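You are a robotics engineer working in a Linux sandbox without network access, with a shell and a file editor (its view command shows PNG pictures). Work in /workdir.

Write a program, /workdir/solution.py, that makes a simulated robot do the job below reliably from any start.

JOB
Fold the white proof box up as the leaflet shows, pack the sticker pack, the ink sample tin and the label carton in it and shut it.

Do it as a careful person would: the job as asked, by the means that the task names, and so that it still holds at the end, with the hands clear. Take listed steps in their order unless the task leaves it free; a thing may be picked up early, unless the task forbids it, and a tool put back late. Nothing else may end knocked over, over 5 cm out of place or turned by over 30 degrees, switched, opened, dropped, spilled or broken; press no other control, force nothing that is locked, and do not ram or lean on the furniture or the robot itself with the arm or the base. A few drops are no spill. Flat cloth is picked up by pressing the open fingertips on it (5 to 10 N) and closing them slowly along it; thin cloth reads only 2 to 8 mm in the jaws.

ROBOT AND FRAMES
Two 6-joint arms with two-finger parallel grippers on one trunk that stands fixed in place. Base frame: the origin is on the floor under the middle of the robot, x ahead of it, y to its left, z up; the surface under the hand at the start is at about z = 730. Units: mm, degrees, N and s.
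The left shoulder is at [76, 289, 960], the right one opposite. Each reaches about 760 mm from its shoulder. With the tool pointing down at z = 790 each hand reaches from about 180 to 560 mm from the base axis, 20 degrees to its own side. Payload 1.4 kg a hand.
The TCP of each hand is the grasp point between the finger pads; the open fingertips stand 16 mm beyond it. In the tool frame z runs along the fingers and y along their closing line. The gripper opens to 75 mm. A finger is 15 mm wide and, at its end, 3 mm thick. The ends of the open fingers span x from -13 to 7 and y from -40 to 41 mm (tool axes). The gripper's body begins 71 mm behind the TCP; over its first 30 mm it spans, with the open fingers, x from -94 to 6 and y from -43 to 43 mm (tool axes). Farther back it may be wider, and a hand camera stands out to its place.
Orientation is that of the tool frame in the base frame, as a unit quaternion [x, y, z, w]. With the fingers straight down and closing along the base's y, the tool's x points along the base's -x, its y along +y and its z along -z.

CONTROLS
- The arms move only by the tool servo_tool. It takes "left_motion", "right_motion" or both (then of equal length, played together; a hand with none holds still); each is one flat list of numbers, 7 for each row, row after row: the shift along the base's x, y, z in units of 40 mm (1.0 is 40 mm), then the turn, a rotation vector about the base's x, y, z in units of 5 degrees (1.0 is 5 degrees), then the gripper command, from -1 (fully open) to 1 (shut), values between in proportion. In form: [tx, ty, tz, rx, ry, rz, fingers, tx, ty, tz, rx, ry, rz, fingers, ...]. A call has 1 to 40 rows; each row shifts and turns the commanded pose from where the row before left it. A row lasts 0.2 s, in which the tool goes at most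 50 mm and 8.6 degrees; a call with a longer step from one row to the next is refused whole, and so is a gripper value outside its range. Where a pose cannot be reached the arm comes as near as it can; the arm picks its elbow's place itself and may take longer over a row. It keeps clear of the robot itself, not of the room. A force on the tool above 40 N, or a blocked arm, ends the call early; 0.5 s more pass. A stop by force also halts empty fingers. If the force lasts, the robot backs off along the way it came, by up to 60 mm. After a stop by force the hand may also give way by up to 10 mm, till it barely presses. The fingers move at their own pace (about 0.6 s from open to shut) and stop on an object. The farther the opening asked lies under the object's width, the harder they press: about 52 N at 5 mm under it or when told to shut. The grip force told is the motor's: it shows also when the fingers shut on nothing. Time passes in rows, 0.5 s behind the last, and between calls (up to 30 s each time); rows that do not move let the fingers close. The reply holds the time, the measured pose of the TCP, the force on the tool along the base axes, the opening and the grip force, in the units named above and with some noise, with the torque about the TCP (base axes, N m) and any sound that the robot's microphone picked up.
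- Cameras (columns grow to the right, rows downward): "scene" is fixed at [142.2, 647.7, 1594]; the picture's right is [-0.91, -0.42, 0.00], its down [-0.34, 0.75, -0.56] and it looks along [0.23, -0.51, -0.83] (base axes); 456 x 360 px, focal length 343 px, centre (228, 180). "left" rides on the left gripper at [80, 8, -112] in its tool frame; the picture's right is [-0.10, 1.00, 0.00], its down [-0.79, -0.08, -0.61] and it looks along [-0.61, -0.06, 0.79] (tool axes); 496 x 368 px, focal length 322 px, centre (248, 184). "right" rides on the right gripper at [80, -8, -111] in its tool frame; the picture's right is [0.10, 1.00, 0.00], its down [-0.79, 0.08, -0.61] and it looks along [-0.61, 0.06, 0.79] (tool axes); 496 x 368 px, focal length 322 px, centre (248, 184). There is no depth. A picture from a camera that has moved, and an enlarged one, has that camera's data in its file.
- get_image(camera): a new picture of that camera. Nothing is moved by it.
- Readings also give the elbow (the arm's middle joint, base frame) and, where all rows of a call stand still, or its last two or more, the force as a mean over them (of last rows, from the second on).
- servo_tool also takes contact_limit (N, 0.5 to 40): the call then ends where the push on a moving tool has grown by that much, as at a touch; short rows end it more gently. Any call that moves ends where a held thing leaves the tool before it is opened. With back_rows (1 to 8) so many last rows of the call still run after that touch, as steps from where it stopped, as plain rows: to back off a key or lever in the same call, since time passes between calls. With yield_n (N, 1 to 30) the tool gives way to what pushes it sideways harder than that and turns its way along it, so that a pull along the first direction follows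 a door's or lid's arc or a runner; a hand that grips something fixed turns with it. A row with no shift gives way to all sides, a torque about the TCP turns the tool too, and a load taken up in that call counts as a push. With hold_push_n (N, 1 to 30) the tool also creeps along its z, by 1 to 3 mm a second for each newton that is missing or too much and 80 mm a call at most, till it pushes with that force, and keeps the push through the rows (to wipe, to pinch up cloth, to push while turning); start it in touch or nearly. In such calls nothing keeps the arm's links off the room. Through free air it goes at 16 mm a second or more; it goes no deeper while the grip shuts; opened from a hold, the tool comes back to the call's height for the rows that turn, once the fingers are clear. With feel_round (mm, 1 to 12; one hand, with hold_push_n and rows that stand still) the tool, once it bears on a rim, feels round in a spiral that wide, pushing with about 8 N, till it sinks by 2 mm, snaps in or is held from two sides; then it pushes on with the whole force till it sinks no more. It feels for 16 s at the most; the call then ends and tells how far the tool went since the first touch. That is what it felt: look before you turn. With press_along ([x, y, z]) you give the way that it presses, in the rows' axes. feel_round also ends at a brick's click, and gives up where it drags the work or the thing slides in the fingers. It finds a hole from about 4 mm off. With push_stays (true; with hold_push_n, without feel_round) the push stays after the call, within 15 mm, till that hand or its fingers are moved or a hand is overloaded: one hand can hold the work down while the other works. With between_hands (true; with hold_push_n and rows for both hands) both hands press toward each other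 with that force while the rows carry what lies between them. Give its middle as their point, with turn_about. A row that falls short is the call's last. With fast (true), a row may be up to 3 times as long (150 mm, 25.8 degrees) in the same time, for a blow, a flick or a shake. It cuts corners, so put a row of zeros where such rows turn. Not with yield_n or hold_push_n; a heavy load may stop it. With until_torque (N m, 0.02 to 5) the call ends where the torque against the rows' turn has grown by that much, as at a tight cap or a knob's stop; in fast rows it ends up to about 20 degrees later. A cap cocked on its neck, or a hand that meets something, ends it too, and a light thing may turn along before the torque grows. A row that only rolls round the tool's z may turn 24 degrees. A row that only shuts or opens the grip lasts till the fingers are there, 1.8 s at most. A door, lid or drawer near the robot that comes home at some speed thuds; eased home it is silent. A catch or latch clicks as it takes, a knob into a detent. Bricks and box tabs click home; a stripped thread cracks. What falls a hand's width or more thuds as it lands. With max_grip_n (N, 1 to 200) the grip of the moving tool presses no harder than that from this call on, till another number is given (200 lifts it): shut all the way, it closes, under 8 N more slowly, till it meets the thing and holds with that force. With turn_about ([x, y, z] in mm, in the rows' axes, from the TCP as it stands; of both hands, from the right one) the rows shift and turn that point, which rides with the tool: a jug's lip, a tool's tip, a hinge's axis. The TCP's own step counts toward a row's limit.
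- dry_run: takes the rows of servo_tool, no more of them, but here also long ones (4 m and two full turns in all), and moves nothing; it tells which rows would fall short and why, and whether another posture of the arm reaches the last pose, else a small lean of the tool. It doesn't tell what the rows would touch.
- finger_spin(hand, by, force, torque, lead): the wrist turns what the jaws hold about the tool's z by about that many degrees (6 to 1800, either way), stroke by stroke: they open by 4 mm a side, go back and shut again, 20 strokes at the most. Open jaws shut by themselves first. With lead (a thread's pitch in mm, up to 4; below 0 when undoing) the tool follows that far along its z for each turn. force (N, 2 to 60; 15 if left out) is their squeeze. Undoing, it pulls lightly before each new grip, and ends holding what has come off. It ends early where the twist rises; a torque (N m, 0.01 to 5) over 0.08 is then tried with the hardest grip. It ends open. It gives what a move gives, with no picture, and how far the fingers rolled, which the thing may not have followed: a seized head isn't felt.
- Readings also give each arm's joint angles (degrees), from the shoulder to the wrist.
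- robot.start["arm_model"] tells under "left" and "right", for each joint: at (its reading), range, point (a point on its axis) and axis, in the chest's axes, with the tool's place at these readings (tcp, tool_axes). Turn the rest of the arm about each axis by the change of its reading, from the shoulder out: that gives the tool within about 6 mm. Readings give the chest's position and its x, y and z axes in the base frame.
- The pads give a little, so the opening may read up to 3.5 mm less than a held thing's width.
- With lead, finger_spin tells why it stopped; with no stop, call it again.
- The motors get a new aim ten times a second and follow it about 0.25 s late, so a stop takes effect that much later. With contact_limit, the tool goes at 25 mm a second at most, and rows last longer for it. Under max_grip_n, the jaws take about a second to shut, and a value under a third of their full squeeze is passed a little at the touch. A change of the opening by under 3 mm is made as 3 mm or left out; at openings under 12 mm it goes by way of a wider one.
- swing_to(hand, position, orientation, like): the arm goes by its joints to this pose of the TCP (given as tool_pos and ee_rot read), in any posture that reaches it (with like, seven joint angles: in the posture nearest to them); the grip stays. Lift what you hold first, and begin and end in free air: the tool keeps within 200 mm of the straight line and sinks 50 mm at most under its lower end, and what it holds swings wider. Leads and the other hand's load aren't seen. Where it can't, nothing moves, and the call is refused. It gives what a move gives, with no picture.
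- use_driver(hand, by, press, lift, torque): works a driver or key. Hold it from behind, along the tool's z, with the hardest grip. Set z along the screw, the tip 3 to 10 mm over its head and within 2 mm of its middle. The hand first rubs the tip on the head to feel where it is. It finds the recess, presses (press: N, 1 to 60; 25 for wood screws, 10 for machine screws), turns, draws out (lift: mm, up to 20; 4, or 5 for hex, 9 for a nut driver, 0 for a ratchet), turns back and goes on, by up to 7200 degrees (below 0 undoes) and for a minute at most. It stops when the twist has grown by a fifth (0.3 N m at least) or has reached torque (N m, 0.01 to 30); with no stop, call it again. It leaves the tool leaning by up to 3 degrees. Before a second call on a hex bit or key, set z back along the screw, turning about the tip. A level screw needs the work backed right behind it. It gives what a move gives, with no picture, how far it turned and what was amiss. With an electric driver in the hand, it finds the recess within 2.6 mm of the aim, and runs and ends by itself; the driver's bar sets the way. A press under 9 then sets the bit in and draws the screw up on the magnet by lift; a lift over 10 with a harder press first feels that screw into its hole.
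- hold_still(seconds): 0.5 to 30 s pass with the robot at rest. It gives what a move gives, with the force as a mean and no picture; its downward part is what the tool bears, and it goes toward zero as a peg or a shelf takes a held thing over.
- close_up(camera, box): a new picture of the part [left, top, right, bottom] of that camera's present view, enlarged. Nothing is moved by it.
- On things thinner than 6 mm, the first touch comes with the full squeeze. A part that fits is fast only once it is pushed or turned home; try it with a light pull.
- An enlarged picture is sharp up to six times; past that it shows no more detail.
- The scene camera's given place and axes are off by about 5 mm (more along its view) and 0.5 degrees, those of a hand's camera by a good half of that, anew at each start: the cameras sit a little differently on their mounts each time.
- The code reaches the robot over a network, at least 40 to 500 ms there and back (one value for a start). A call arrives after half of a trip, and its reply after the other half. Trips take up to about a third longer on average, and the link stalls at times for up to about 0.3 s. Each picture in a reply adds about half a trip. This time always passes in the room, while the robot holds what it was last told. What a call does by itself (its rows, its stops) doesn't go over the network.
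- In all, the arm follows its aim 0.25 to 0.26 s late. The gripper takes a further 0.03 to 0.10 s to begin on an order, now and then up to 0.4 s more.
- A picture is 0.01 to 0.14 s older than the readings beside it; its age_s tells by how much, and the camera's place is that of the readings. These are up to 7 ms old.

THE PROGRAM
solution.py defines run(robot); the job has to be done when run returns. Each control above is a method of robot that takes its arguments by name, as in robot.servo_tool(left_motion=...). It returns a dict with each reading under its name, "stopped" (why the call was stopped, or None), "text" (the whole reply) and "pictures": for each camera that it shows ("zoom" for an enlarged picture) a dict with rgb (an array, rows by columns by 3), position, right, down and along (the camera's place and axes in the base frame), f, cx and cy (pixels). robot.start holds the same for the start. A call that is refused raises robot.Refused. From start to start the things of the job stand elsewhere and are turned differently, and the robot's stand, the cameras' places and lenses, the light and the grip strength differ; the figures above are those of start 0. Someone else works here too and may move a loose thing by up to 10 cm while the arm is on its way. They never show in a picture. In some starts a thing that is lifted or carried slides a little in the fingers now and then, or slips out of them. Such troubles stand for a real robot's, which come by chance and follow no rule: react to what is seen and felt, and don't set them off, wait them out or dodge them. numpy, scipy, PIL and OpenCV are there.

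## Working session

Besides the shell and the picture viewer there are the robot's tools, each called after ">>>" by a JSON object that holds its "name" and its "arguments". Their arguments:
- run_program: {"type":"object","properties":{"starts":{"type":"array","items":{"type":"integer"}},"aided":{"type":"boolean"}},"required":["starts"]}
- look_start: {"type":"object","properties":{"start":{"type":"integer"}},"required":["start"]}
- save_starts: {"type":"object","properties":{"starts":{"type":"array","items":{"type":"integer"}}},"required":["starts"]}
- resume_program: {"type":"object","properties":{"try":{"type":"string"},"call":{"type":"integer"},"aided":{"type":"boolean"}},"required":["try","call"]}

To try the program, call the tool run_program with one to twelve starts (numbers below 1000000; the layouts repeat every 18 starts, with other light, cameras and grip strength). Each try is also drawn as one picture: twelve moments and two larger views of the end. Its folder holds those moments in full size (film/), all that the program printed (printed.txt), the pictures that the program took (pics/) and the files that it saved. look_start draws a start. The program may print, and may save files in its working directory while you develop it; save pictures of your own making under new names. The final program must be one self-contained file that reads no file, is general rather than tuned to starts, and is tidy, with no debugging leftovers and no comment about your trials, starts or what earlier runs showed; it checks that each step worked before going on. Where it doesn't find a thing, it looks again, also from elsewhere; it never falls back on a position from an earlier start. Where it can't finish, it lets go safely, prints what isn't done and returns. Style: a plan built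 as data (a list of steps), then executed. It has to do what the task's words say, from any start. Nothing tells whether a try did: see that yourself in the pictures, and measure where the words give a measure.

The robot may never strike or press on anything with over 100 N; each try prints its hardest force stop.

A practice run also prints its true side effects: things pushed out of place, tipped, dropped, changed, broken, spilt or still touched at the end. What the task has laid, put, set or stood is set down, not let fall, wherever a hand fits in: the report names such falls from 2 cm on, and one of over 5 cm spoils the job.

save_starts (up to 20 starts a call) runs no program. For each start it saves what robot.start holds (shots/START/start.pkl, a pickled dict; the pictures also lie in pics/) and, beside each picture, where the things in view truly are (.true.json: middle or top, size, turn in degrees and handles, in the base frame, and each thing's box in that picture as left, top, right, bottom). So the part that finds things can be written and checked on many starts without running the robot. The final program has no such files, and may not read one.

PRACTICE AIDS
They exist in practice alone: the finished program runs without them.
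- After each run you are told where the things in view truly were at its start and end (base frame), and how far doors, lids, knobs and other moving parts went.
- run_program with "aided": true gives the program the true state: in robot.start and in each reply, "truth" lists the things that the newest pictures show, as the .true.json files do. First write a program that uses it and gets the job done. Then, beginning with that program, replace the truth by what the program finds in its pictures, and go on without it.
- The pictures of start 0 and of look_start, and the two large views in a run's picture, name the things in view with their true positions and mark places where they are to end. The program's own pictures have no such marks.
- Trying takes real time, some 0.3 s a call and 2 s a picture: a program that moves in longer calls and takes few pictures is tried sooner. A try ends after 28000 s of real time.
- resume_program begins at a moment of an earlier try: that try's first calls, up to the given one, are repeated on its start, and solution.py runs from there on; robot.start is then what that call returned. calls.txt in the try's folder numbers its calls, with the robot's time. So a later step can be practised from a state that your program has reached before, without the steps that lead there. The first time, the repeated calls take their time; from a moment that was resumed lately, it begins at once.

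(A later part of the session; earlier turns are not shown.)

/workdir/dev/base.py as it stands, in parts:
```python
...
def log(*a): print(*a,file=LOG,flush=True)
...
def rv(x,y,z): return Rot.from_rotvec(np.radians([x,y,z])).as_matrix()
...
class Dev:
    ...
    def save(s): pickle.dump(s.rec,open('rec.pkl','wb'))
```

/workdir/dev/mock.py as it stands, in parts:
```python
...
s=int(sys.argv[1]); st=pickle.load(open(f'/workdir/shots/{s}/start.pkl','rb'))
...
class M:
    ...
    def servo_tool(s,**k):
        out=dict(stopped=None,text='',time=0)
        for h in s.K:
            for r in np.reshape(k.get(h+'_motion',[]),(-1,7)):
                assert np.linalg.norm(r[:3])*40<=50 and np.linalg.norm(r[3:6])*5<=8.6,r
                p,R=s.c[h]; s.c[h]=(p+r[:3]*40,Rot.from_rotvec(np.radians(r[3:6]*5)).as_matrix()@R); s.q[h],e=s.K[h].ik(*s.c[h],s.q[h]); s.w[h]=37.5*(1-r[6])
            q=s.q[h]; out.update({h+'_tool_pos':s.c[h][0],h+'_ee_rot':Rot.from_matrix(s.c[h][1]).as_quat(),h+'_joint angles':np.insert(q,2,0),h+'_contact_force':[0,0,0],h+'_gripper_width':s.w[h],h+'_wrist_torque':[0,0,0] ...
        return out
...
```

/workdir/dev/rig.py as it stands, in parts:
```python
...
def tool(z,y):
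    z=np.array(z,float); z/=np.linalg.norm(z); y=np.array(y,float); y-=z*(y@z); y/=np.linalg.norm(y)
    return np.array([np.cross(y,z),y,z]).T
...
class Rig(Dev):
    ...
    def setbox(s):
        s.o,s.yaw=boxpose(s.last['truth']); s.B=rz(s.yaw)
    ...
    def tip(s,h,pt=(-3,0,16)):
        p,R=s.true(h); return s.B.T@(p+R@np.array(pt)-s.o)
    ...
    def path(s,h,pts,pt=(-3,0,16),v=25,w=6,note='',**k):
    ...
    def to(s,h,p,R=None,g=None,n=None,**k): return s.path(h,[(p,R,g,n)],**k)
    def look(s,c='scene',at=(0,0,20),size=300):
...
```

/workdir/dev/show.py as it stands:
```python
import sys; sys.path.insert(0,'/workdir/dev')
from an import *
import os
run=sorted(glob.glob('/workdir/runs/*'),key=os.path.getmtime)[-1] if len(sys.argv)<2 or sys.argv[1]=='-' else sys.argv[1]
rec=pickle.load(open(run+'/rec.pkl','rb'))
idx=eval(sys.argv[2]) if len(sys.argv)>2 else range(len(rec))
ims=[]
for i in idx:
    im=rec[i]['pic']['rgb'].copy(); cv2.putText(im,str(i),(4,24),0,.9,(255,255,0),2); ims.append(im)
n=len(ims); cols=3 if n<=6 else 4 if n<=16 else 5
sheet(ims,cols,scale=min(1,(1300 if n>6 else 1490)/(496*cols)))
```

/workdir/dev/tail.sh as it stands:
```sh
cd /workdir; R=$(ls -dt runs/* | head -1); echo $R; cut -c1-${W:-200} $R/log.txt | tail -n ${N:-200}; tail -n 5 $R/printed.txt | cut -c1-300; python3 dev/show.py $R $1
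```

```bash
cd /workdir; cat > solution.py <<'E'
import sys,os
sys.path.insert(0,'/workdir/dev')
from rig import *
def run(robot):
    d=Rig(robot,13)
    try: go(d)
    finally: d.save()
def go(d):
    d.to('left',[-100,170,150],tool([0,-.3,-1],[1,0,0]),1,note='q')
    # right hand: one-handed pinch on the left/right side
    h='right'
    R=tool([0,0,-1],[1,0,0]); R=rv(0,2.5,0)@R
    log(R)
    A=(-3,-37.5,16)
    d.to(h,[80,-30,60],R,-1,pt=A); d.to(h,[80,-30,0],pt=A,v=15); d.to(h,[80,-30,-15],pt=A,v=5)
    log(d.tip(h,(-3,37.5,16)))
    d.look(h)
    r=d.to(h,[80,-30,-15],g=1,n=10,pt=A,max_grip_n=12); log(r['right_gripper_force'])
    d.look(h)
    w=r['right_gripper_width']; A=(-3,-w/2,16); p=d.tip(h,A); log(p,d.tip(h,(-3,w/2,16)))
    for a in (5,10,15,20,30):
        r=d.to(h,[p[0],p[1],-15],rv(0,-a,0)@R,pt=A,w=2); d.look(h)
    d.to(h,[p[0],p[1],0],g=-1,pt=A,n=5); d.look(h)
E
python3 dev/mock.py 13; cat /tmp/log.txt | head -30
```

```text
[[ 0.  1. -0.]
 [ 1.  0.  0.]
 [ 0. -0. -1.]]
UNREACH right [ 30.7  47.   73.6  61.4  88.4 116. ] 14.093209026153438Traceback (most recent call last):
  File "/workdir/dev/mock.py", line 22, in <module>
    os.chdir('/tmp'); runpy.run_path('/workdir/solution.py')['run'](M()); print('mock ok')
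                      ~~~~~~~~~~~~~~~~~~~~~~~~~~~~~~~~~~~~~~~~~~~~~^^^^^
  File "/workdir/solution.py", line 6, in run
    try: go(d)
         ~~^^^
  File "/workdir/solution.py", line 15, in go
    d.to(h,[80,-30,60],R,-1,pt=A); d.to(h,[80,-30,0],pt=A,v=15); d.to(h,[80,-30,-15],pt=A,v=5)
    ~~~~^^^^^^^^^^^^^^^^^^^^^^^^^
  File "/workdir/dev/rig.py", line 58, in to
    def to(s,h,p,R=None,g=None,n=None,**k): return s.path(h,[(p,R,g,n)],**k)
                                                   ~~~~~~^^^^^^^^^^^^^^^^^^^
  File "/workdir/dev/rig.py", line 48, in path
    rows,aim,cmd=s.mk(h,s.conv(h,pts,pt),v,w)
                 ~~~~^^^^^^^^^^^^^^^^^^^^^^^^
  File "/workdir/dev/rig.py", line 35, in mk
    if e>1: log('UNREACH',h,q,e); raise RuntimeError('unreach')
                                  ^^^^^^^^^^^^^^^^^^^^^^^^^^^^^
RuntimeError: unreach
```

```bash
cd /workdir; sed -i 's/R=tool(\[0,0,-1\],\[1,0,0\])/R=tool([0,0,-1],[-1,0,0])/; s/A=(-3,-37.5,16)/A=(-3,37.5,16)/; s/d.tip(h,(-3,37.5,16))/d.tip(h,(-3,-37.5,16))/; s/A=(-3,-w\/2,16)/A=(-3,w\/2,16)/; s/d.tip(h,(-3,w\/2,16))/d.tip(h,(-3,-w\/2,16))/' solution.py; python3 dev/mock.py 13; cat /tmp/log.txt | head -12
```

```text
[[ 0. -1. -0.]
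 [-1.  0.  0.]
 [ 0.  0. -1.]]
UNREACH right [ 39.4  81.8  24.   86.   88.1 -39.6] 74.46395349665879Traceback (most recent call last):
  File "/workdir/dev/mock.py", line 22, in <module>
    os.chdir('/tmp'); runpy.run_path('/workdir/solution.py')['run'](M()); print('mock ok')
                      ~~~~~~~~~~~~~~~~~~~~~~~~~~~~~~~~~~~~~~~~~~~~~^^^^^
  File "/workdir/solution.py", line 6, in run
    try: go(d)
         ~~^^^
  File "/workdir/solution.py", line 15, in go
    d.to(h,[80,-30,60],R,-1,pt=A); d.to(h,[80,-30,0],pt=A,v=15); d.to(h,[80,-30,-15],pt=A,v=5)
    ~~~~^^^^^^^^^^^^^^^^^^^^^^^^^
  File "/workdir/dev/rig.py", line 58, in to
    def to(s,h,p,R=None,g=None,n=None,**k): return s.path(h,[(p,R,g,n)],**k)
                                                   ~~~~~~^^^^^^^^^^^^^^^^^^^
  File "/workdir/dev/rig.py", line 48, in path
    rows,aim,cmd=s.mk(h,s.conv(h,pts,pt),v,w)
                 ~~~~^^^^^^^^^^^^^^^^^^^^^^^^
  File "/workdir/dev/rig.py", line 35, in mk
    if e>1: log('UNREACH',h,q,e); raise RuntimeError('unreach')
                                  ^^^^^^^^^^^^^^^^^^^^^^^^^^^^^
RuntimeError: unreach
```

```bash
cd /workdir; cat > solution.py <<'E'
import sys,os
sys.path.insert(0,'/workdir/dev')
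from rig import *
def run(robot):
    d=Rig(robot,13)
    try: go(d)
    finally: d.save()
def go(d):
    h='left'
    R=tool([0,-.15,-1],[1,0,0]); R=rv(0,-2.5,0)@R
    A=(-3,37.5,16); B=(-3,-37.5,16)
    d.to(h,[-76,30,60],R,-1,pt=A); d.to(h,[-76,30,0],pt=A,v=15); d.to(h,[-76,30,-15],pt=A,v=5)
    log(d.tip(h,B))
    d.look(h)
    r=d.to(h,[-76,30,-15],g=1,n=10,pt=A,max_grip_n=12); log(r[h+'_gripper_force'])
    d.look(h)
    w=r[h+'_gripper_width']; A=(-3,w/2,16); p=d.tip(h,A); log(p,d.tip(h,(-3,-w/2,16)))
    for a in (5,10,15,20):
        r=d.to(h,[p[0],p[1],-15],rv(0,a,0)@R,pt=A,w=2); d.look(h); w=r[h+'_gripper_width']; log(d.tip(h,(-3,w/2,16)),d.tip(h,(-3,-w/2,16)))
    d.to(h,[p[0],p[1],0],g=-1,pt=A,n=5); d.look(h)
E
python3 dev/mock.py 13; cat /tmp/log.txt | head -12
```

```text
1 l  aim [-76.  30.  60.] at [-76.   30.1  60.1] F [0. 0. 0.] w 75.0  
2 l  aim [-76.  30.   0.] at [-76.   30.1   0. ] F [0. 0. 0.] w 75.0  
3 l  aim [-76.  30. -15.] at [-76.   30.1 -15. ] F [0. 0. 0.] w 75.0  
[-150.9   30.1  -18.3]
    pic 0 [362.0, 59.0, 731.0] -11.0 0 
5 l  aim [-76.  30. -15.] at [-76.   30.1 -15. ] F [0. 0. 0.] w 0.0  Traceback (most recent call last):
  File "/workdir/dev/mock.py", line 22, in <module>
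    os.chdir('/tmp'); runpy.run_path('/workdir/solution.py')['run'](M()); print('mock ok')
                      ~~~~~~~~~~~~~~~~~~~~~~~~~~~~~~~~~~~~~~~~~~~~~^^^^^
  File "/workdir/solution.py", line 6, in run
    try: go(d)
         ~~^^^
  File "/workdir/solution.py", line 15, in go
    r=d.to(h,[-76,30,-15],g=1,n=10,pt=A,max_grip_n=12); log(r[h+'_gripper_force'])
                                                            ~^^^^^^^^^^^^^^^^^^^^
KeyError: 'left_gripper_force'
```

```bash
cd /workdir; sed -i "s/h+'_wrist_torque':\[0,0,0\]/h+'_wrist_torque':[0,0,0],h+'_gripper_force':0/" dev/mock.py; python3 dev/mock.py 13
```

```text
mock ok
```

>>> {"name": "run_program", "arguments": {"starts": [13], "aided": true}}

```text
start 13: the program ran to its end; ended at 22 s after 16 calls; force stops 0; side effects: proof box is still touched; picture: runs/016_start13/film.png
truly, at the start (base frame, mm): white proof box middle [362.0, 59.0, 731.0], turned -11.0 degrees; sticker pack middle [306.0, -268.0, 749.0], turned -82.0 degrees; white proof box inside top [362.0, 61.0, 733.0], turned -11.0 degrees; ink sample tin middle [394.0, -265.0, 753.0], turned -85.0 degrees; label carton middle [483.0, -249.0, 752.0], turned -89.0 degrees; white proof box left side middle [247.0, 81.0, 731.0], turned to 0.0 degrees (shut 90.0, open 0.0); proofs board middle [398.0, -260.0, 737.0], turned -85.0 degrees; white proof box left front ear middle [226.0, -29.0, 731.0], turned to -0.0 degrees (shut 90.0, open 0.0); white proof box front wall middle [340.0, -51.0, 731.0], turned to -0.0 degrees (shut 90.0, open 0.0); white proof box inner wall middle [330.0, -106.0, 731.0], turned to -0.0 degrees (shut 90.0, open 0.0); white proof box wall top middle [335.0, -79.0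, 731.0], turned to -0.0 degrees (shut 90.0, open 0.0); white proof box left back ear middle [269.0, 190.0, 731.0], turned to 0.0 degrees (shut 90.0, open 0.0); white proof box back wall middle [383.0, 169.0, 731.0], turned to -0.0 degrees (shut 90.0, open 0.0); white proof box right side middle [476.0, 37.0, 731.0], turned to 0.0 degrees (shut 90.0, open 0.0); white proof box right front ear middle [455.0, -74.0, 731.0], turned to -0.0 degrees (shut 90.0, open 0.0); white proof box right back ear middle [497.0, 146.0, 731.0], turned to 0.0 degrees (shut 90.0, open 0.0)
truly, at the end (base frame, mm): white proof box middle [358.0, 59.0, 731.0], turned -11.0 degrees; sticker pack middle [306.0, -268.0, 749.0], turned -82.0 degrees; white proof box inside top [358.0, 61.0, 733.0], turned -11.0 degrees; ink sample tin middle [394.0, -265.0, 753.0], turned -85.0 degrees; label carton middle [483.0, -249.0, 752.0], turned -89.0 degrees; white proof box left side middle [243.0, 82.0, 733.0], turned to 4.0 degrees (shut 90.0, open 0.0); white proof box left back ear middle [265.0, 191.0, 733.0], turned to 0.0 degrees (shut 90.0, open 0.0); white proof box back wall middle [379.0, 169.0, 732.0], turned to 0.0 degrees (shut 90.0, open 0.0); white proof box left front ear middle [222.0, -29.0, 733.0], turned to 0.0 degrees (shut 90.0, open 0.0); white proof box left lid wing middle [296.0, 297.0, 732.0], turned to 0.0 degrees (shut 90.0, open 0.0); white proof box front wall middle [336.0, -50.0, 732.0], turned to 0.0 degrees (shut 90.0, open 0.0); white proof box wall top middle [331.0, -78.0, 732.0], turned to -0.0 degrees (shut 90.0, open 0.0); white proof box lid middle [400.0, 273.0, 732.0], turned to -0.0 degrees (shut 90.0, open 0.0); proofs board middle [398.0, -260.0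, 737.0], turned -85.0 degrees; white proof box inner wall middle [325.0, -106.0, 732.0], turned to -0.0 degrees (shut 90.0, open 0.0); white proof box right side middle [472.0, 37.0, 732.0], turned to 0.0 degrees (shut 90.0, open 0.0)
truly, parts that move: white proof box left side turns from 90 (shut) to 0 (open) degrees: 0 at the start, 0 to 16.2 on the way, 4 at the end; white proof box left front ear turns from 90 (shut) to 0 (open) degrees: -0 at the start, -0 to -0 on the way, 0 at the end; white proof box front wall turns from 90 (shut) to 0 (open) degrees: -0 at the start, -0 to -0 on the way, 0 at the end; white proof box inner wall turns from 90 (shut) to 0 (open) degrees: -0 at the start, -0 to -0 on the way, -0 at the end; white proof box wall top turns from 90 (shut) to 0 (open) degrees: -0 at the start, -0 to -0 on the way, -0 at the end; white proof box left back ear turns from 90 (shut) to 0 (open) degrees: 0 at the start, 0 to 0 on the way, 0 at the end; white proof box back wall turns from 90 (shut) to 0 (open) degrees: -0 at the start, -0 to -0 on the way, 0 at the end; white proof box right side turns from 90 (shut) to 0 (open) degrees: 0 at the start, 0 to 0 on the way, 0 at the end
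```

```bash
cd /workdir; sh dev/tail.sh
```

```text
runs/016_start13
1 l  aim [-76.  30.  60.] at [-75.8  30.3  59.8] F [ 1.8 -1.8 -0.3] w 74.9 
2 l  aim [-76.  30.   0.] at [-73.6  28.    4.2] F [-0.7  0.5  4.4] w 74.9 
3 l  aim [-76.  30. -15.] at [-73.9  28.3   2.4] F [-3.4  1.9 21.7] w 74.9 
[-148.8   27.9   -0.9]
    pic 0 [362.0, 59.0, 731.0] -11.0 0 
5 l  aim [-76.  30. -15.] at [-77.2  28.5   1.5] F [-4.6 -0.1 22.1] w 59.5 
9.0
    pic 1 [357.0, 60.0, 731.0] -11.0 0 
[-84.9  28.4   1.3] [-144.4   28.    -0.6]
7 l  aim [-84.9  28.4 -15. ] at [-85.   28.2   1.1] F [-6.3  0.7 18.8] w 59.2 
    pic 2 [358.0, 60.0, 731.0] -11.0 0 LS=4
[-85.1  28.2   1.1] [-144.3   27.9    3.1]
9 l  aim [-84.9  28.4 -15. ] at [-84.8  27.8   1.2] F [-5.8 -0.8 20.4] w 58.9 
    pic 3 [358.0, 60.0, 731.0] -11.0 0 LS=10
[-85.1  27.8   1.3] [-143.6   27.5    8.1]
11 l  aim [-84.9  28.4 -15. ] at [-85.3  28.1   1.6] F [-4.4 -0.9 12.9] w 57.6 
    pic 4 [358.0, 60.0, 731.0] -11.0 0 LS=16
[-86.3  28.    1.8] [-142.6   27.8   13.9]
13 l  aim [-84.9  28.4 -15. ] at [-83.4  27.2  -0.1] F [-1.7  0.2  8.2] w 43.8 
    pic 5 [358.0, 59.0, 731.0] -11.0 0 LS=4
[-90.9  27.1   2.3] [-132.7   26.9   15.3]
15 l  aim [-84.9  28.4   0. ] at [-96.5  27.9   5.9] F [ 0.3 -1.6  4.8] w 74.2 
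    pic 6 [358.0, 59.0, 731.0] -11.0 0 LS=4
```

View /tmp/m.png

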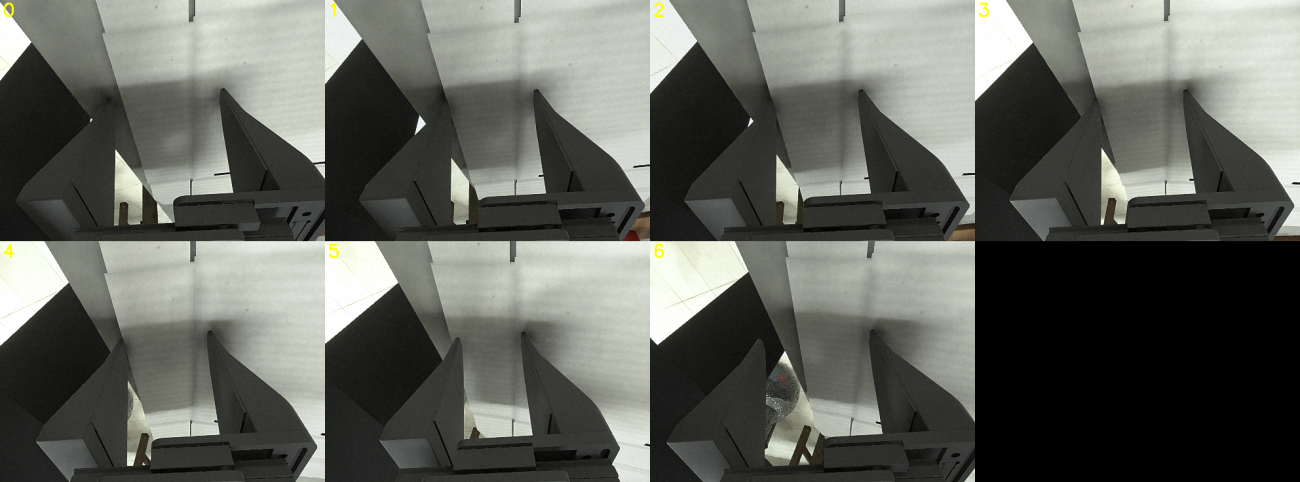

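```bash
cd /workdir; cat > solution.py <<'E'
import sys,os
sys.path.insert(0,'/workdir/dev')
from rig import *
def run(robot):
    d=Rig(robot,13)
    try: go(d)
    finally: d.save()
def go(d):
    h='left'
    R0=tool([0,-.1,-1],[1,0,0])
    W=lambda:d.last[h+'_gripper_width']
    for F,tilts in ((15,(7,14,20,26)),(15,(10,20,28)),(15,(10,20,28))):
        R=rv(0,-2.5,0)@R0; A=(-3,37.5,16)
        d.to(h,[-72,30,30],R,-1,pt=A,note='q'); d.to(h,[-72,30,-15],pt=A,v=8,note='q')
        r=d.to(h,[-72,30,-15],g=1,n=8,pt=A,max_grip_n=F); log(r[h+'_gripper_force'])
        d.look(h)
        p=d.tip(h,(-3,W()/2,16))
        for a in tilts:
            r=d.to(h,[p[0],30,-15-a*.5],rv(0,a,0)@R0,pt=(-3,W()/2,16),w=2.5); d.look(h); log('      ',d.tip(h,(-3,W()/2,16)),d.tip(h,(-3,-W()/2,16)),r[h+'_gripper_force'])
        d.to(h,[p[0],30,5],g=-1,pt=A,n=5,note='q'); d.to(h,[p[0],30,40],R,pt=A,note='q'); d.look(h); d.setbox()
E
python3 dev/mock.py 13
```

```text
mock ok
```

>>> {"name": "run_program", "arguments": {"starts": [13], "aided": true}}

```text
start 13: the program crashed; ended at 43 s after 27 calls; force stops 0; side effects: none; picture: runs/017_start13/film.png
truly, at the start (base frame, mm): white proof box middle [362.0, 59.0, 731.0], turned -11.0 degrees; sticker pack middle [306.0, -268.0, 749.0], turned -82.0 degrees; white proof box inside top [362.0, 61.0, 733.0], turned -11.0 degrees; ink sample tin middle [394.0, -265.0, 753.0], turned -85.0 degrees; label carton middle [483.0, -249.0, 752.0], turned -89.0 degrees; white proof box left side middle [247.0, 81.0, 731.0], turned to 0.0 degrees (shut 90.0, open 0.0); proofs board middle [398.0, -260.0, 737.0], turned -85.0 degrees; white proof box left front ear middle [226.0, -29.0, 731.0], turned to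 -0.0 degrees (shut 90.0, open 0.0); white proof box front wall middle [340.0, -51.0, 731.0], turned to -0.0 degrees (shut 90.0, open 0.0); white proof box inner wall middle [330.0, -106.0, 731.0], turned to -0.0 degrees (shut 90.0, open 0.0); white proof box wall top middle [335.0, -79.0, 731.0], turned to -0.0 degrees (shut 90.0, open 0.0); white proof box left back ear middle [269.0, 190.0, 731.0], turned to 0.0 degrees (shut 90.0, open 0.0); white proof box back wall middle [383.0, 169.0, 731.0], turned to -0.0 degrees (shut 90.0, open 0.0); white proof box right side middle [476.0, 37.0, 731.0], turned to 0.0 degrees (shut 90.0, open 0.0); white proof box right front ear middle [455.0, -74.0, 731.0], turned to -0.0 degrees (shut 90.0, open 0.0); white proof box right back ear middle [497.0, 146.0, 731.0], turned to 0.0 degrees (shut 90.0, open 0.0)
truly, at the end (base frame, mm): white proof box middle [353.0, 61.0, 732.0], turned -12.0 degrees; sticker pack middle [306.0, -268.0, 749.0], turned -82.0 degrees; ink sample tin middle [394.0, -265.0, 753.0], turned -85.0 degrees; label carton middle [483.0, -249.0, 752.0], turned -89.0 degrees; white proof box left side middle [240.0, 84.0, 738.0], turned to 15.4 degrees (shut 90.0, open 0.0); white proof box left back ear middle [262.0, 193.0, 738.0], turned to 0.0 degrees (shut 90.0, open 0.0); white proof box back wall middle [376.0, 170.0, 732.0], turned to -0.0 degrees (shut 90.0, open 0.0); white proof box left front ear middle [217.0, -26.0, 738.0], turned to 0.0 degrees (shut 90.0, open 0.0); white proof box front wall middle [331.0, -49.0, 732.0], turned to 0.0 degrees (shut 90.0, open 0.0); white proof box wall top middle [325.0, -77.0, 732.0], turned to -0.0 degrees (shut 90.0, open 0.0); white proof box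 lid middle [397.0, 275.0, 731.0], turned to 0.0 degrees (shut 90.0, open 0.0); proofs board middle [398.0, -260.0, 737.0], turned -85.0 degrees; white proof box inner wall middle [319.0, -104.0, 732.0], turned to -0.0 degrees (shut 90.0, open 0.0); white proof box right side middle [467.0, 37.0, 732.0], turned to 0.0 degrees (shut 90.0, open 0.0); white proof box right back ear middle [490.0, 146.0, 732.0], turned to 0.0 degrees (shut 90.0, open 0.0); white proof box right front ear middle [445.0, -73.0, 732.0], turned to 0.0 degrees (shut 90.0, open 0.0)
truly, parts that move: white proof box left side turns from 90 (shut) to 0 (open) degrees: 0 at the start, 0 to 39.3 on the way, 15.4 at the end; white proof box left front ear turns from 90 (shut) to 0 (open) degrees: -0 at the start, -0 to -0 on the way, 0 at the end; white proof box front wall turns from 90 (shut) to 0 (open) degrees: -0 at the start, -0 to -0 on the way, 0 at the end; white proof box inner wall turns from 90 (shut) to 0 (open) degrees: -0 at the start, -0 to -0 on the way, -0 at the end; white proof box wall top turns from 90 (shut) to 0 (open) degrees: -0 at the start, -0 to -0 on the way, -0 at the end; white proof box left back ear turns from 90 (shut) to 0 (open) degrees: 0 at the start, 0 to 0 on the way, 0 at the end; white proof box back wall turns from 90 (shut) to 0 (open) degrees: -0 at the start, -0 to -0 on the way, -0 at the end; white proof box right side turns from 90 (shut) to 0 (open) degrees: 0 at the start, 0 to 0 on the way, 0 at the end
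Traceback (most recent call last):
  File "solution.py", line 6, in run
    try: go(d)
         ~~^^^
  File "solution.py", line 20, in go
    d.to(h,[p[0],30,5],g=-1,pt=A,n=5,note='q'); d.to(h,[p[0],30,40],R,pt=A,note='q'); d.look(h); d.setbox()
                                                ~~~~^^^^^^^^^^^^^^^^^^^^^^^^^^^^^^^^
  File "/workdir/dev/rig.py", line 58, in to
    def to(s,h,p,R=None,g=None,n=None,**k): return s.path(h,[(p,R,g,n)],**k)
                                                   ~~~~~~^^^^^^^^^^^^^^^^^^^
  File "/workdir/dev/rig.py", line 55, in path
    if 'out of reach' in r['text']: log(extra); raise RuntimeError('reach')
                                                ^^^^^^^^^^^^^^^^^^^^^^^^^^^
RuntimeError: reach
```

```bash
cd /workdir; sh dev/tail.sh
```

```text
runs/017_start13
3 l  aim [-72.  30. -15.] at [-74.2  28.4   1.3] F [-4.3  0.3 20. ] w 61.4 
9.7
    pic 0 [360.0, 59.0, 731.0] -11.0 0 
5 l  aim [-81.   30.  -18.5] at [-81.3  28.2   1. ] F [-6.  -1.1 18.5] w 60.8 
    pic 1 [360.0, 59.0, 731.0] -11.0 0 LS=10
       [-81.6  28.2   1. ] [-142.   28.    8.] 14.2
7 l  aim [-81.  30. -22.] at [-81.2  28.5   0.8] F [-5.1 -0.5 18.9] w 60.2 
    pic 2 [360.0, 59.0, 731.0] -11.0 0 LS=19
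       [-81.5  28.5   0.9] [-139.9   28.3   15.1] 10.7
9 l  aim [-81.  30. -25.] at [-74.8  27.6  -3.2] F [-0.7  0.1 15.4] w 31.0 
    pic 3 [358.0, 59.0, 731.0] -11.0 0 LS=7
       [-88.6  27.5   1.6] [-117.9   27.3   11.6] 0.1
11 l  aim [-81.  30. -28.] at [-80.7  27.7  -3.1] F [ 0.1 -2.1  9. ] w 5.8 
    pic 4 [356.0, 59.0, 731.0] -11.0 0 LS=7
       [-92.   27.4   2.5] [-97.2  27.3   5.1] 0.1
    pic 5 [355.0, 60.0, 732.0] -11.0 0 LS=7
18 l  aim [-72.  30. -15.] at [-74.6  29.1   1.2] F [-5.7  1.  20.6] w 60.5 
14.2
    pic 6 [352.0, 61.0, 731.0] -12.0 0 LS=7
20 l  aim [-81.9  30.  -20. ] at [-81.4  28.9   1.2] F [-4.8  0.5 18. ] w 59.8 
    pic 7 [352.0, 61.0, 731.0] -12.0 0 LS=21
       [-81.8  28.9   1.3] [-140.7   28.8   11.3] 9.2
22 l  aim [-81.9  30.  -25. ] at [-87.6  29.6  -0.6] F [-0.3 -2.1 15.3] w 48.3 
    pic 8 [353.0, 61.0, 731.0] -12.0 0 LS=31
       [-92.9  29.5   1.5] [-137.9   28.9   19. ] 6.1
24 l  aim [-81.9  30.  -29. ] at [-93.5  29.9   1.4] F [-1.6 -1.6 16.2] w 46.7 
    pic 9 [353.0, 61.0, 731.0] -12.0 0 LS=39
       [-94.2  29.9   1.8] [-134.5   29.3   25.4] 13.6
["left hand out of reach, approached as far as the arm can: row 6 (row 6: the arm would meet the robot's body; short by 3.0 mm and 4.0 degrees)"]
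                                                   ~~~~~~^^^^^^^^^^^^^^^^^^^
  File "/workdir/dev/rig.py", line 55, in path
    if 'out of reach' in r['text']: log(extra); raise RuntimeError('reach')
                                                ^^^^^^^^^^^^^^^^^^^^^^^^^^^
RuntimeError: reach
```

View /tmp/m.png

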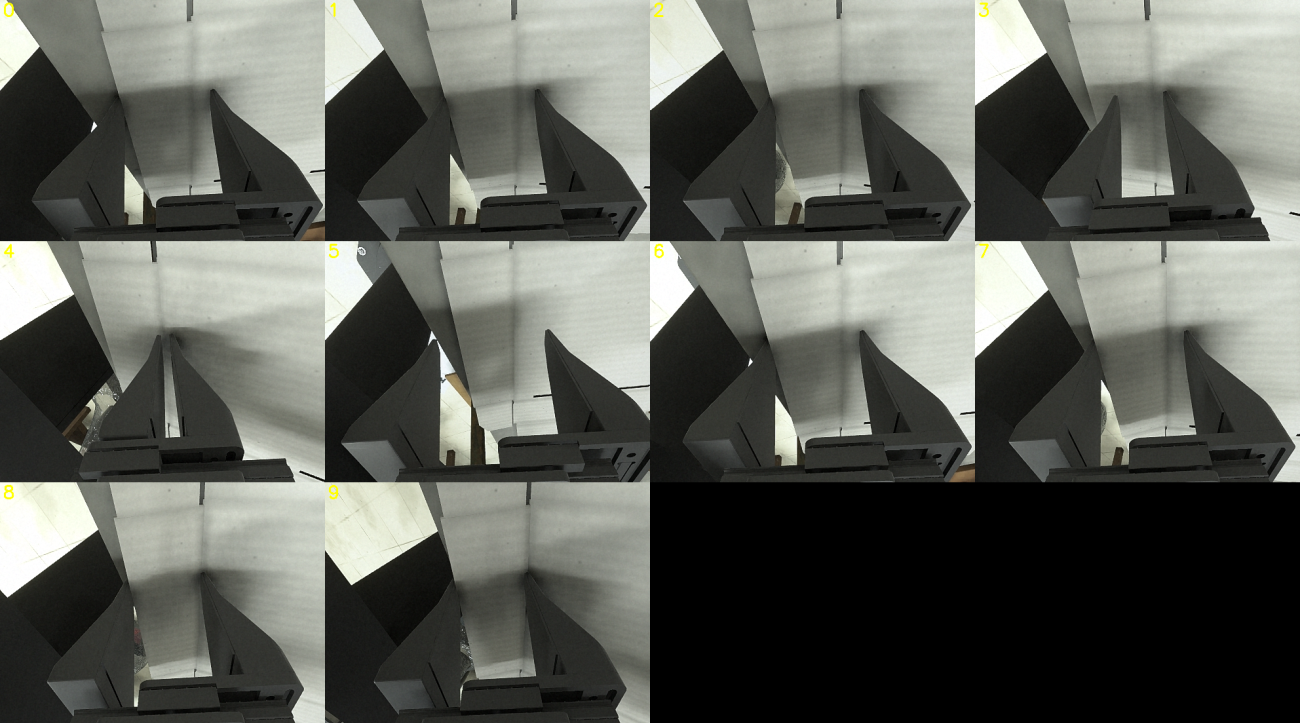

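```bash
cd /workdir; cat > solution.py <<'E'
import sys,os,traceback
sys.path.insert(0,'/workdir/dev')
from rig import *
def run(robot):
    d=Rig(robot,9)
    try: go(d)
    except Exception: log(traceback.format_exc()[-300:])
    finally: d.save()
def go(d):
    h='left'
    R0=tool([0,-.1,-1],[1,0,0])
    W=lambda:d.last[h+'_gripper_width']
    for F,tilts in ((12,(13,)),(12,(15,28)),(12,(15,30)),(12,(15,30)),(12,(15,30)),(12,(15,30)),(12,(20,40))):
        R=rv(0,-2.5,0)@R0; A=(-3,37.5,16)
        d.to(h,[-72,0,60],R,-1,pt=A,note='q'); d.to(h,[-72,0,-15],pt=A,v=8,note='q')
        r=d.to(h,[-72,0,-15],g=1,n=8,pt=A,max_grip_n=F)
        p=d.tip(h,(-3,W()/2,16))
        for a in tilts:
            r=d.to(h,[p[0],0,-15-a*.3],rv(0,a,0)@R0,pt=(-3,W()/2,16),w=2.5,note='q');  log('      ',d.tip(h,(-3,W()/2,16)),d.tip(h,(-3,-W()/2,16)),r[h+'_gripper_force'])
        d.look(h)
        d.to(h,[p[0]+10,0,8],g=-1,pt=A,n=3,note='q'); d.to(h,[p[0]+10,0,70],pt=A,note='q'); d.look(h); d.setbox()
E
python3 dev/mock.py 9; tail -n 3 /tmp/log.txt
```

```text
mock ok
                                  ^^^^^^^^^^^^^^^^^^^^^^^^^^^^^
RuntimeError: unreach
```

```bash
cd /workdir; cat /tmp/log.txt | cut -c1-150 | tail -n 22
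```

```text
    pic 7 [474.0, 153.0, 731.0] -15.0 0 
38 l  aim [-72.   0. -15.] at [-72.2   0.1 -14.8] F [0. 0. 0.] w 0.0  
       [-109.9    0.   -19.4] [-109.9    0.   -19.4] 0
       [-109.9    0.   -23.9] [-109.9    0.   -23.9] 0
    pic 8 [474.0, 153.0, 731.0] -15.0 0 
    pic 9 [474.0, 153.0, 731.0] -15.0 0 
47 l  aim [-72.   0. -15.] at [-72.2   0.1 -14.8] F [0. 0. 0.] w 0.0  
       [-109.9    0.   -19.4] [-109.9    0.   -19.4] 0
       [-109.9    0.   -23.9] [-109.9    0.   -23.9] 0
    pic 10 [474.0, 153.0, 731.0] -15.0 0 
    pic 11 [474.0, 153.0, 731.0] -15.0 0 
56 l  aim [-72.   0. -15.] at [-72.2   0.1 -14.8] F [0. 0. 0.] w 0.0  
       [-109.9    0.   -20.9] [-109.9    0.   -20.9] 0
UNREACH left [ 21.7  77.1  52.   86.   80.  -84.4] 10.386104498510454
 48, in path
    rows,aim,cmd=s.mk(h,s.conv(h,pts,pt),v,w)
                 ~~~~^^^^^^^^^^^^^^^^^^^^^^^^
  File "/workdir/dev/rig.py", line 35, in mk
    if e>1: log('UNREACH',h,q,e); raise RuntimeError('unreach')
                                  ^^^^^^^^^^^^^^^^^^^^^^^^^^^^^
RuntimeError: unreach
```

```bash
cd /workdir; sed -i 's/(12,(20,40))/(12,(20,35))/' solution.py; python3 dev/mock.py 9; tail -n 3 /tmp/log.txt
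```

```text
mock ok
                                  ^^^^^^^^^^^^^^^^^^^^^^^^^^^^^
RuntimeError: unreach
```

```bash
cd /workdir; sed -i 's/(12,(20,35))/(12,(20,30))/' solution.py; python3 dev/mock.py 9; tail -n 3 /tmp/log.txt; python3 -c "
import pickle;s=pickle.load(open('shots/9/start.pkl','rb'));print(s['arm_model']['left']['range'])"
```

```text
mock ok
       [-109.9    0.   -23.9] [-109.9    0.   -23.9] 0
    pic 12 [474.0, 153.0, 731.0] -15.0 0 
    pic 13 [474.0, 153.0, 731.0] -15.0 0 
[[-148.0, 173.0], [-88.0, 118.0], [0.0, 0.0], [2.0, 175.0], [-88.0, 88.0], [2.0, 178.0], [-118.0, 118.0]]
```

>>> {"name": "run_program", "arguments": {"starts": [9], "aided": true}}

```text
start 9: the program ran to its end; ended at 37 s after 15 calls; force stops 0; side effects: proof box is still touched; picture: runs/018_start9/film.png
truly, at the start (base frame, mm): white proof box middle [474.0, 153.0, 731.0], turned -15.0 degrees; sticker pack middle [500.0, -378.0, 749.0], turned 29.0 degrees; white proof box inside top [475.0, 154.0, 733.0], turned -15.0 degrees; ink sample tin middle [466.0, -297.0, 753.0], turned 26.0 degrees; label carton middle [419.0, -220.0, 752.0], turned 22.0 degrees; white proof box left front ear middle [333.0, 74.0, 731.0], turned to -0.0 degrees (shut 90.0, open 0.0); white proof box inner wall middle [432.0, -10.0, 731.0], turned to -0.0 degrees (shut 90.0, open 0.0); white proof box wall top middle [439.0, 17.0, 731.0], turned to -0.0 degrees (shut 90.0, open 0.0); white proof box left side middle [362.0, 182.0, 731.0], turned to 0.0 degrees (shut 90.0, open 0.0); white proof box front wall middle [446.0, 45.0, 731.0], turned to -0.0 degrees (shut 90.0, open 0.0); proofs board middle [460.0, -294.0, 737.0], turned 26.0 degrees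; white proof box left back ear middle [390.0, 290.0, 731.0], turned to 0.0 degrees (shut 90.0, open 0.0); white proof box right front ear middle [559.0, 14.0, 731.0], turned to -0.0 degrees (shut 90.0, open 0.0); white proof box back wall middle [503.0, 261.0, 731.0], turned to -0.0 degrees (shut 90.0, open 0.0); white proof box right side middle [587.0, 123.0, 731.0], turned to 0.0 degrees (shut 90.0, open 0.0)
truly, at the end (base frame, mm): white proof box middle [467.0, 155.0, 731.0], turned -16.0 degrees; sticker pack middle [500.0, -378.0, 749.0], turned 29.0 degrees; white proof box inside top [468.0, 156.0, 733.0], turned -16.0 degrees; ink sample tin middle [466.0, -297.0, 753.0], turned 26.0 degrees; label carton middle [419.0, -220.0, 752.0], turned 22.0 degrees; white proof box left side middle [355.0, 186.0, 732.0], turned to 0.1 degrees (shut 90.0, open 0.0); white proof box left back ear middle [385.0, 293.0, 732.0], turned to 0.0 degrees (shut 90.0, open 0.0); white proof box left front ear middle [325.0, 78.0, 732.0], turned to 0.0 degrees (shut 90.0, open 0.0); white proof box back wall middle [497.0, 262.0, 732.0], turned to 0.0 degrees (shut 90.0, open 0.0); white proof box front wall middle [437.0, 47.0, 732.0], turned to 0.0 degrees (shut 90.0, open 0.0); white proof box wall top middle [429.0, 20.0, 732.0], turned to 0.0 degrees (shut 90.0, open 0.0); white proof box inner wall middle [422.0, -7.0, 732.0], turned to 0.0 degrees (shut 90.0, open 0.0); white proof box left lid wing middle [425.0, 397.0, 732.0], turned to 0.0 degrees (shut 90.0, open 0.0); white proof box right side middle [580.0, 123.0, 732.0], turned to 0.0 degrees (shut 90.0, open 0.0); white proof box lid middle [526.0, 365.0, 732.0], turned to -0.0 degrees (shut 90.0, open 0.0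); white proof box right back ear middle [609.0, 230.0, 732.0], turned to 0.0 degrees (shut 90.0, open 0.0)
truly, parts that move: white proof box left front ear turns from 90 (shut) to 0 (open) degrees: -0 at the start, -0 to -0 on the way, 0 at the end; white proof box inner wall turns from 90 (shut) to 0 (open) degrees: -0 at the start, -0 to -0 on the way, 0 at the end; white proof box wall top turns from 90 (shut) to 0 (open) degrees: -0 at the start, -0 to -0 on the way, 0 at the end; white proof box left side turns from 90 (shut) to 0 (open) degrees: 0 at the start, 0 to 0.1 on the way, 0.1 at the end; white proof box front wall turns from 90 (shut) to 0 (open) degrees: -0 at the start, -0 to -0 on the way, 0 at the end; white proof box left back ear turns from 90 (shut) to 0 (open) degrees: 0 at the start, 0 to 0 on the way, 0 at the end; white proof box right front ear turns from 90 (shut) to 0 (open) degrees: -0 at the start, -0 to -0 on the way, -0 at the end; white proof box back wall turns from 90 (shut) to 0 (open) degrees: -0 at the start, -0 to -0 on the way, 0 at the end
```

```bash
cd /workdir; sh dev/tail.sh
```

```text
runs/018_start9
3 l  aim [-72.   0. -15.] at [-72.8  -0.1   2.2] F [-3.6 -0.5 14.7] w 58.8 
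       [-89.5  -0.5   3. ] [-101.3   -0.5    5.1] 0.0
    pic 0 [470.0, 153.0, 731.0] -15.0 0 
    pic 1 [471.0, 154.0, 732.0] -15.0 0 
11 l  aim [-72.   0. -15.] at [-73.4  -0.4   2.7] F [-2.9 -1.7 15.2] w 58.0 
       [-86.6  -0.7   2.7] [-122.1   -0.9   11.4] 0.1
       [-92.5  -0.6   3.9] [-97.4  -0.6   6.5] 0.1
    pic 2 [466.0, 155.0, 731.0] -16.0 0 
UNREACH left [ 22.1  51.8  69.1  86.   81.1 -84. ] 1.663878225617749
 48, in path
    rows,aim,cmd=s.mk(h,s.conv(h,pts,pt),v,w)
                 ~~~~^^^^^^^^^^^^^^^^^^^^^^^^
  File "/workdir/dev/rig.py", line 35, in mk
    if e>1: log('UNREACH',h,q,e); raise RuntimeError('unreach')
                                  ^^^^^^^^^^^^^^^^^^^^^^^^^^^^^
RuntimeError: unreach
```

View /tmp/m.png

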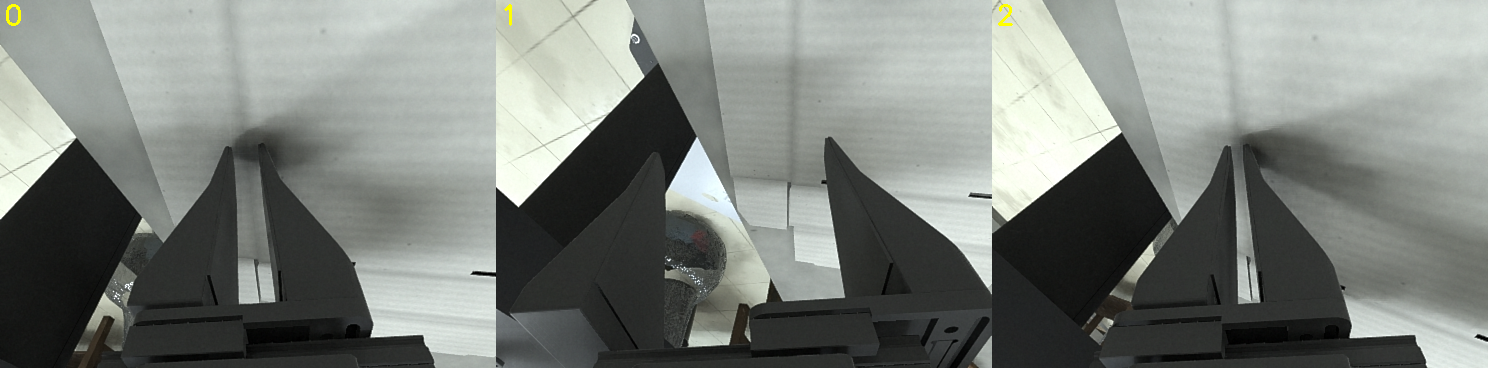

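```bash
cd /workdir; cat > solution.py <<'E'
import sys,os,traceback
sys.path.insert(0,'/workdir/dev')
from rig import *
def run(robot):
    d=Rig(robot,9)
    try: go(d)
    except Exception: log(traceback.format_exc()[-300:])
    finally: d.save()
def go(d):
    h='left'
    R0=tool([0,0,-1],[1,0,0])
    W=lambda:d.last[h+'_gripper_width']
    def st(n): log('      ',n,d.tip(h,(-3,W()/2,16)),d.tip(h,(-3,-W()/2,16)),d.last[h+'_gripper_force'],W(),d.last[h+'_contact_force'][2])
    for t0,F,tilts in ((-4,12,(3,8)),(-4,12,(6,14)),(-3,12,(12,24)),(-3,12,(12,24)),(-3,12,(12,24)),(-3,12,(12,24))):
        R=rv(0,t0,0)@R0; A=(-3,37.5,16)
        d.to(h,[-72,0,50],R,-1,pt=A,note='q'); d.to(h,[-72,0,-18],pt=A,v=8,note='q'); st('down')
        r=d.to(h,[-72,0,-18],g=1,n=10,pt=A,max_grip_n=F,note='q'); st('shut')
        p=d.tip(h,(-3,W()/2,16))
        for a in tilts:
            r=d.to(h,[p[0],0,-18-a*.3],rv(0,a,0)@R0,pt=(-3,W()/2,16),w=2.5,note='q'); st(a)
        d.look(h)
        d.to(h,[p[0]+10,0,8],g=-1,pt=A,n=3,note='q'); d.to(h,[p[0]+10,0,50],rv(0,10,0)@R0,pt=A,note='q'); d.look(h); d.setbox()
E
python3 dev/mock.py 9; tail -n 3 /tmp/log.txt
```

```text
mock ok
       24 [-109.8    0.   -25.1] [-109.8    0.   -25.1] 0 0.0 0
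    pic 10 [474.0, 153.0, 731.0] -15.0 0 
    pic 11 [474.0, 153.0, 731.0] -15.0 0 
```

>>> {"name": "run_program", "arguments": {"starts": [9], "aided": true}}

```text
start 9: the program ran to its end; ended at 106 s after 54 calls; force stops 0; side effects: none; picture: runs/019_start9/film.png
truly, at the start (base frame, mm): white proof box middle [474.0, 153.0, 731.0], turned -15.0 degrees; sticker pack middle [500.0, -378.0, 749.0], turned 29.0 degrees; white proof box inside top [475.0, 154.0, 733.0], turned -15.0 degrees; ink sample tin middle [466.0, -297.0, 753.0], turned 26.0 degrees; label carton middle [419.0, -220.0, 752.0], turned 22.0 degrees; white proof box left front ear middle [333.0, 74.0, 731.0], turned to -0.0 degrees (shut 90.0, open 0.0); white proof box inner wall middle [432.0, -10.0, 731.0], turned to -0.0 degrees (shut 90.0, open 0.0); white proof box wall top middle [439.0, 17.0, 731.0], turned to -0.0 degrees (shut 90.0, open 0.0); white proof box left side middle [362.0, 182.0, 731.0], turned to 0.0 degrees (shut 90.0, open 0.0); white proof box front wall middle [446.0, 45.0, 731.0], turned to -0.0 degrees (shut 90.0, open 0.0); proofs board middle [460.0, -294.0, 737.0], turned 26.0 degrees; white proof box left back ear middle [390.0, 290.0, 731.0], turned to 0.0 degrees (shut 90.0, open 0.0); white proof box right front ear middle [559.0, 14.0, 731.0], turned to -0.0 degrees (shut 90.0, open 0.0); white proof box back wall middle [503.0, 261.0, 731.0], turned to -0.0 degrees (shut 90.0, open 0.0); white proof box right side middle [587.0, 123.0, 731.0], turned to 0.0 degrees (shut 90.0, open 0.0)
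truly, at the end (base frame, mm): white proof box middle [483.0, 152.0, 732.0], turned -13.0 degrees; sticker pack middle [500.0, -378.0, 749.0], turned 29.0 degrees; white proof box inside top [483.0, 153.0, 733.0], turned -13.0 degrees; ink sample tin middle [466.0, -297.0, 753.0], turned 26.0 degrees; label carton middle [419.0, -220.0, 752.0], turned 22.0 degrees; white proof box left side middle [369.0, 179.0, 732.0], turned to 0.0 degrees (shut 90.0, open 0.0); white proof box left back ear middle [395.0, 287.0, 732.0], turned to 0.0 degrees (shut 90.0, open 0.0); white proof box left front ear middle [344.0, 69.0, 732.0], turned to 0.0 degrees (shut 90.0, open 0.0); white proof box back wall middle [509.0, 260.0, 732.0], turned to -0.0 degrees (shut 90.0, open 0.0); white proof box front wall middle [457.0, 43.0, 732.0], turned to 0.0 degrees (shut 90.0, open 0.0); white proof box wall top middle [451.0, 15.0, 732.0], turned to -0.0 degrees (shut 90.0, open 0.0); white proof box inner wall middle [444.0, -12.0, 732.0], turned to 0.0 degrees (shut 90.0, open 0.0); white proof box left lid wing middle [431.0, 392.0, 732.0], turned to 0.0 degrees (shut 90.0, open 0.0); white proof box right side middle [596.0, 125.0, 732.0], turned to 0.0 degrees (shut 90.0, open 0.0); white proof box lid middle [533.0, 364.0, 731.0], turned to 0.0 degrees (shut 90.0, open 0.0); white proof box right back ear middle [622.0, 233.0, 732.0], turned to 0.0 degrees (shut 90.0, open 0.0)
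truly, parts that move: white proof box left front ear turns from 90 (shut) to 0 (open) degrees: -0 at the start, -0 to -0 on the way, 0 at the end; white proof box inner wall turns from 90 (shut) to 0 (open) degrees: -0 at the start, -0 to -0 on the way, 0 at the end; white proof box wall top turns from 90 (shut) to 0 (open) degrees: -0 at the start, -0 to -0 on the way, -0 at the end; white proof box left side turns from 90 (shut) to 0 (open) degrees: 0 at the start, 0 to 10.4 on the way, 0 at the end; white proof box front wall turns from 90 (shut) to 0 (open) degrees: -0 at the start, -0 to 0.1 on the way, 0 at the end; white proof box left back ear turns from 90 (shut) to 0 (open) degrees: 0 at the start, 0 to 0 on the way, 0 at the end; white proof box right front ear turns from 90 (shut) to 0 (open) degrees: -0 at the start, -0 to -0 on the way, -0 at the end; white proof box back wall turns from 90 (shut) to 0 (open) degrees: -0 at the start, -0 to -0 on the way, -0 at the end
```

```bash
cd /workdir; sh dev/tail.sh
```

```text
runs/019_start9
       down [-68.9  -1.2   4.8] [-143.7   -1.4   -0.5] 0.1 75.0 18.2
       shut [-90.   -0.8   1.2] [-139.9   -1.1   -1. ] 10.7 50.0 17.9
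       3 [-90.4  -1.1   1.5] [-140.1   -1.4    3.9] 9.8 49.8 13.2
       8 [-90.1  -1.5   2.1] [-139.4   -1.7    8.7] 9.7 49.8 11.9
    pic 0 [473.0, 153.0, 731.0] -15.0 0 LS=10
    pic 1 [475.0, 153.0, 732.0] -15.0 0 
       down [-69.8  -0.2   5.2] [-144.3   -0.6   -0.6] 0.0 74.8 16.1
       shut [-93.9   0.2   1. ] [-140.5   -0.3   -1. ] 8.6 46.6 17.1
       6 [-94.    0.    1.5] [-140.2   -0.4    5.9] 8.4 46.4 12.5
       14 [-94.4  -0.5   1.6] [-137.7   -0.8   12.1] 0.1 44.5 12.3
    pic 2 [474.0, 153.0, 731.0] -15.0 0 
    pic 3 [474.0, 153.0, 732.0] -15.0 0 
       down [-69.5   0.3   3.9] [-143.9   -0.2   -0.6] 0.6 74.5 14.9
       shut [-85.7   1.1   1.3] [-140.1    0.4   -0.8] 8.5 54.4 16.7
       12 [-91.3   0.8   1.8] [-124.5    0.5    8.3] 0.1 33.8 9.8
       24 [-98.2   0.7   2.7] [-98.2   0.7   2.7] 11.6 0.0 6.0
    pic 4 [470.0, 153.0, 731.0] -16.0 0 
    pic 5 [476.0, 153.0, 732.0] -15.0 0 
       down [-67.9   1.    4. ] [-142.5    0.7   -0.4] 0.5 74.8 15.4
       shut [-84.1   1.5   1.3] [-139.3    1.    -0.8] 9.8 55.2 14.5
       12 [-87.9   1.7   1.7] [-128.7    1.5    9.9] 0.0 41.6 8.9
       24 [-93.8   0.9   3.2] [-101.9    0.8    6.6] 0.0 8.8 8.3
    pic 6 [472.0, 153.0, 731.0] -15.0 0 
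    pic 7 [482.0, 152.0, 732.0] -14.0 0 
       down [-68.9   0.4   3.9] [-143.7    0.1   -0.7] 0.0 75.0 14.2
       shut [-84.4   1.1   1.6] [-139.4    0.7   -0.5] 7.4 55.0 14.0
       12 [-92.8   3.8   1.9] [-121.9    3.4    7.6] 0.2 29.6 6.4
       24 [-98.3   2.3   3.2] [-98.3   2.3   3.2] 0.1 0.0 3.3
    pic 8 [478.0, 153.0, 731.0] -14.0 0 
    pic 9 [482.0, 152.0, 732.0] -13.0 0 
       down [-68.1   0.3   4.2] [-142.4    0.2   -0.5] 0.1 74.5 12.8
       shut [-85.1   0.8   1.3] [-139.2    0.5   -0.9] 9.6 54.2 13.5
       12 [-89.2   0.5   1.9] [-125.9    0.4    9. ] 0.1 37.4 9.7
       24 [-94.2   0.    3.2] [-104.7   -0.1    7.8] 0.0 11.5 6.6
    pic 10 [480.0, 152.0, 731.0] -14.0 0 
    pic 11 [483.0, 152.0, 732.0] -13.0 0 
```

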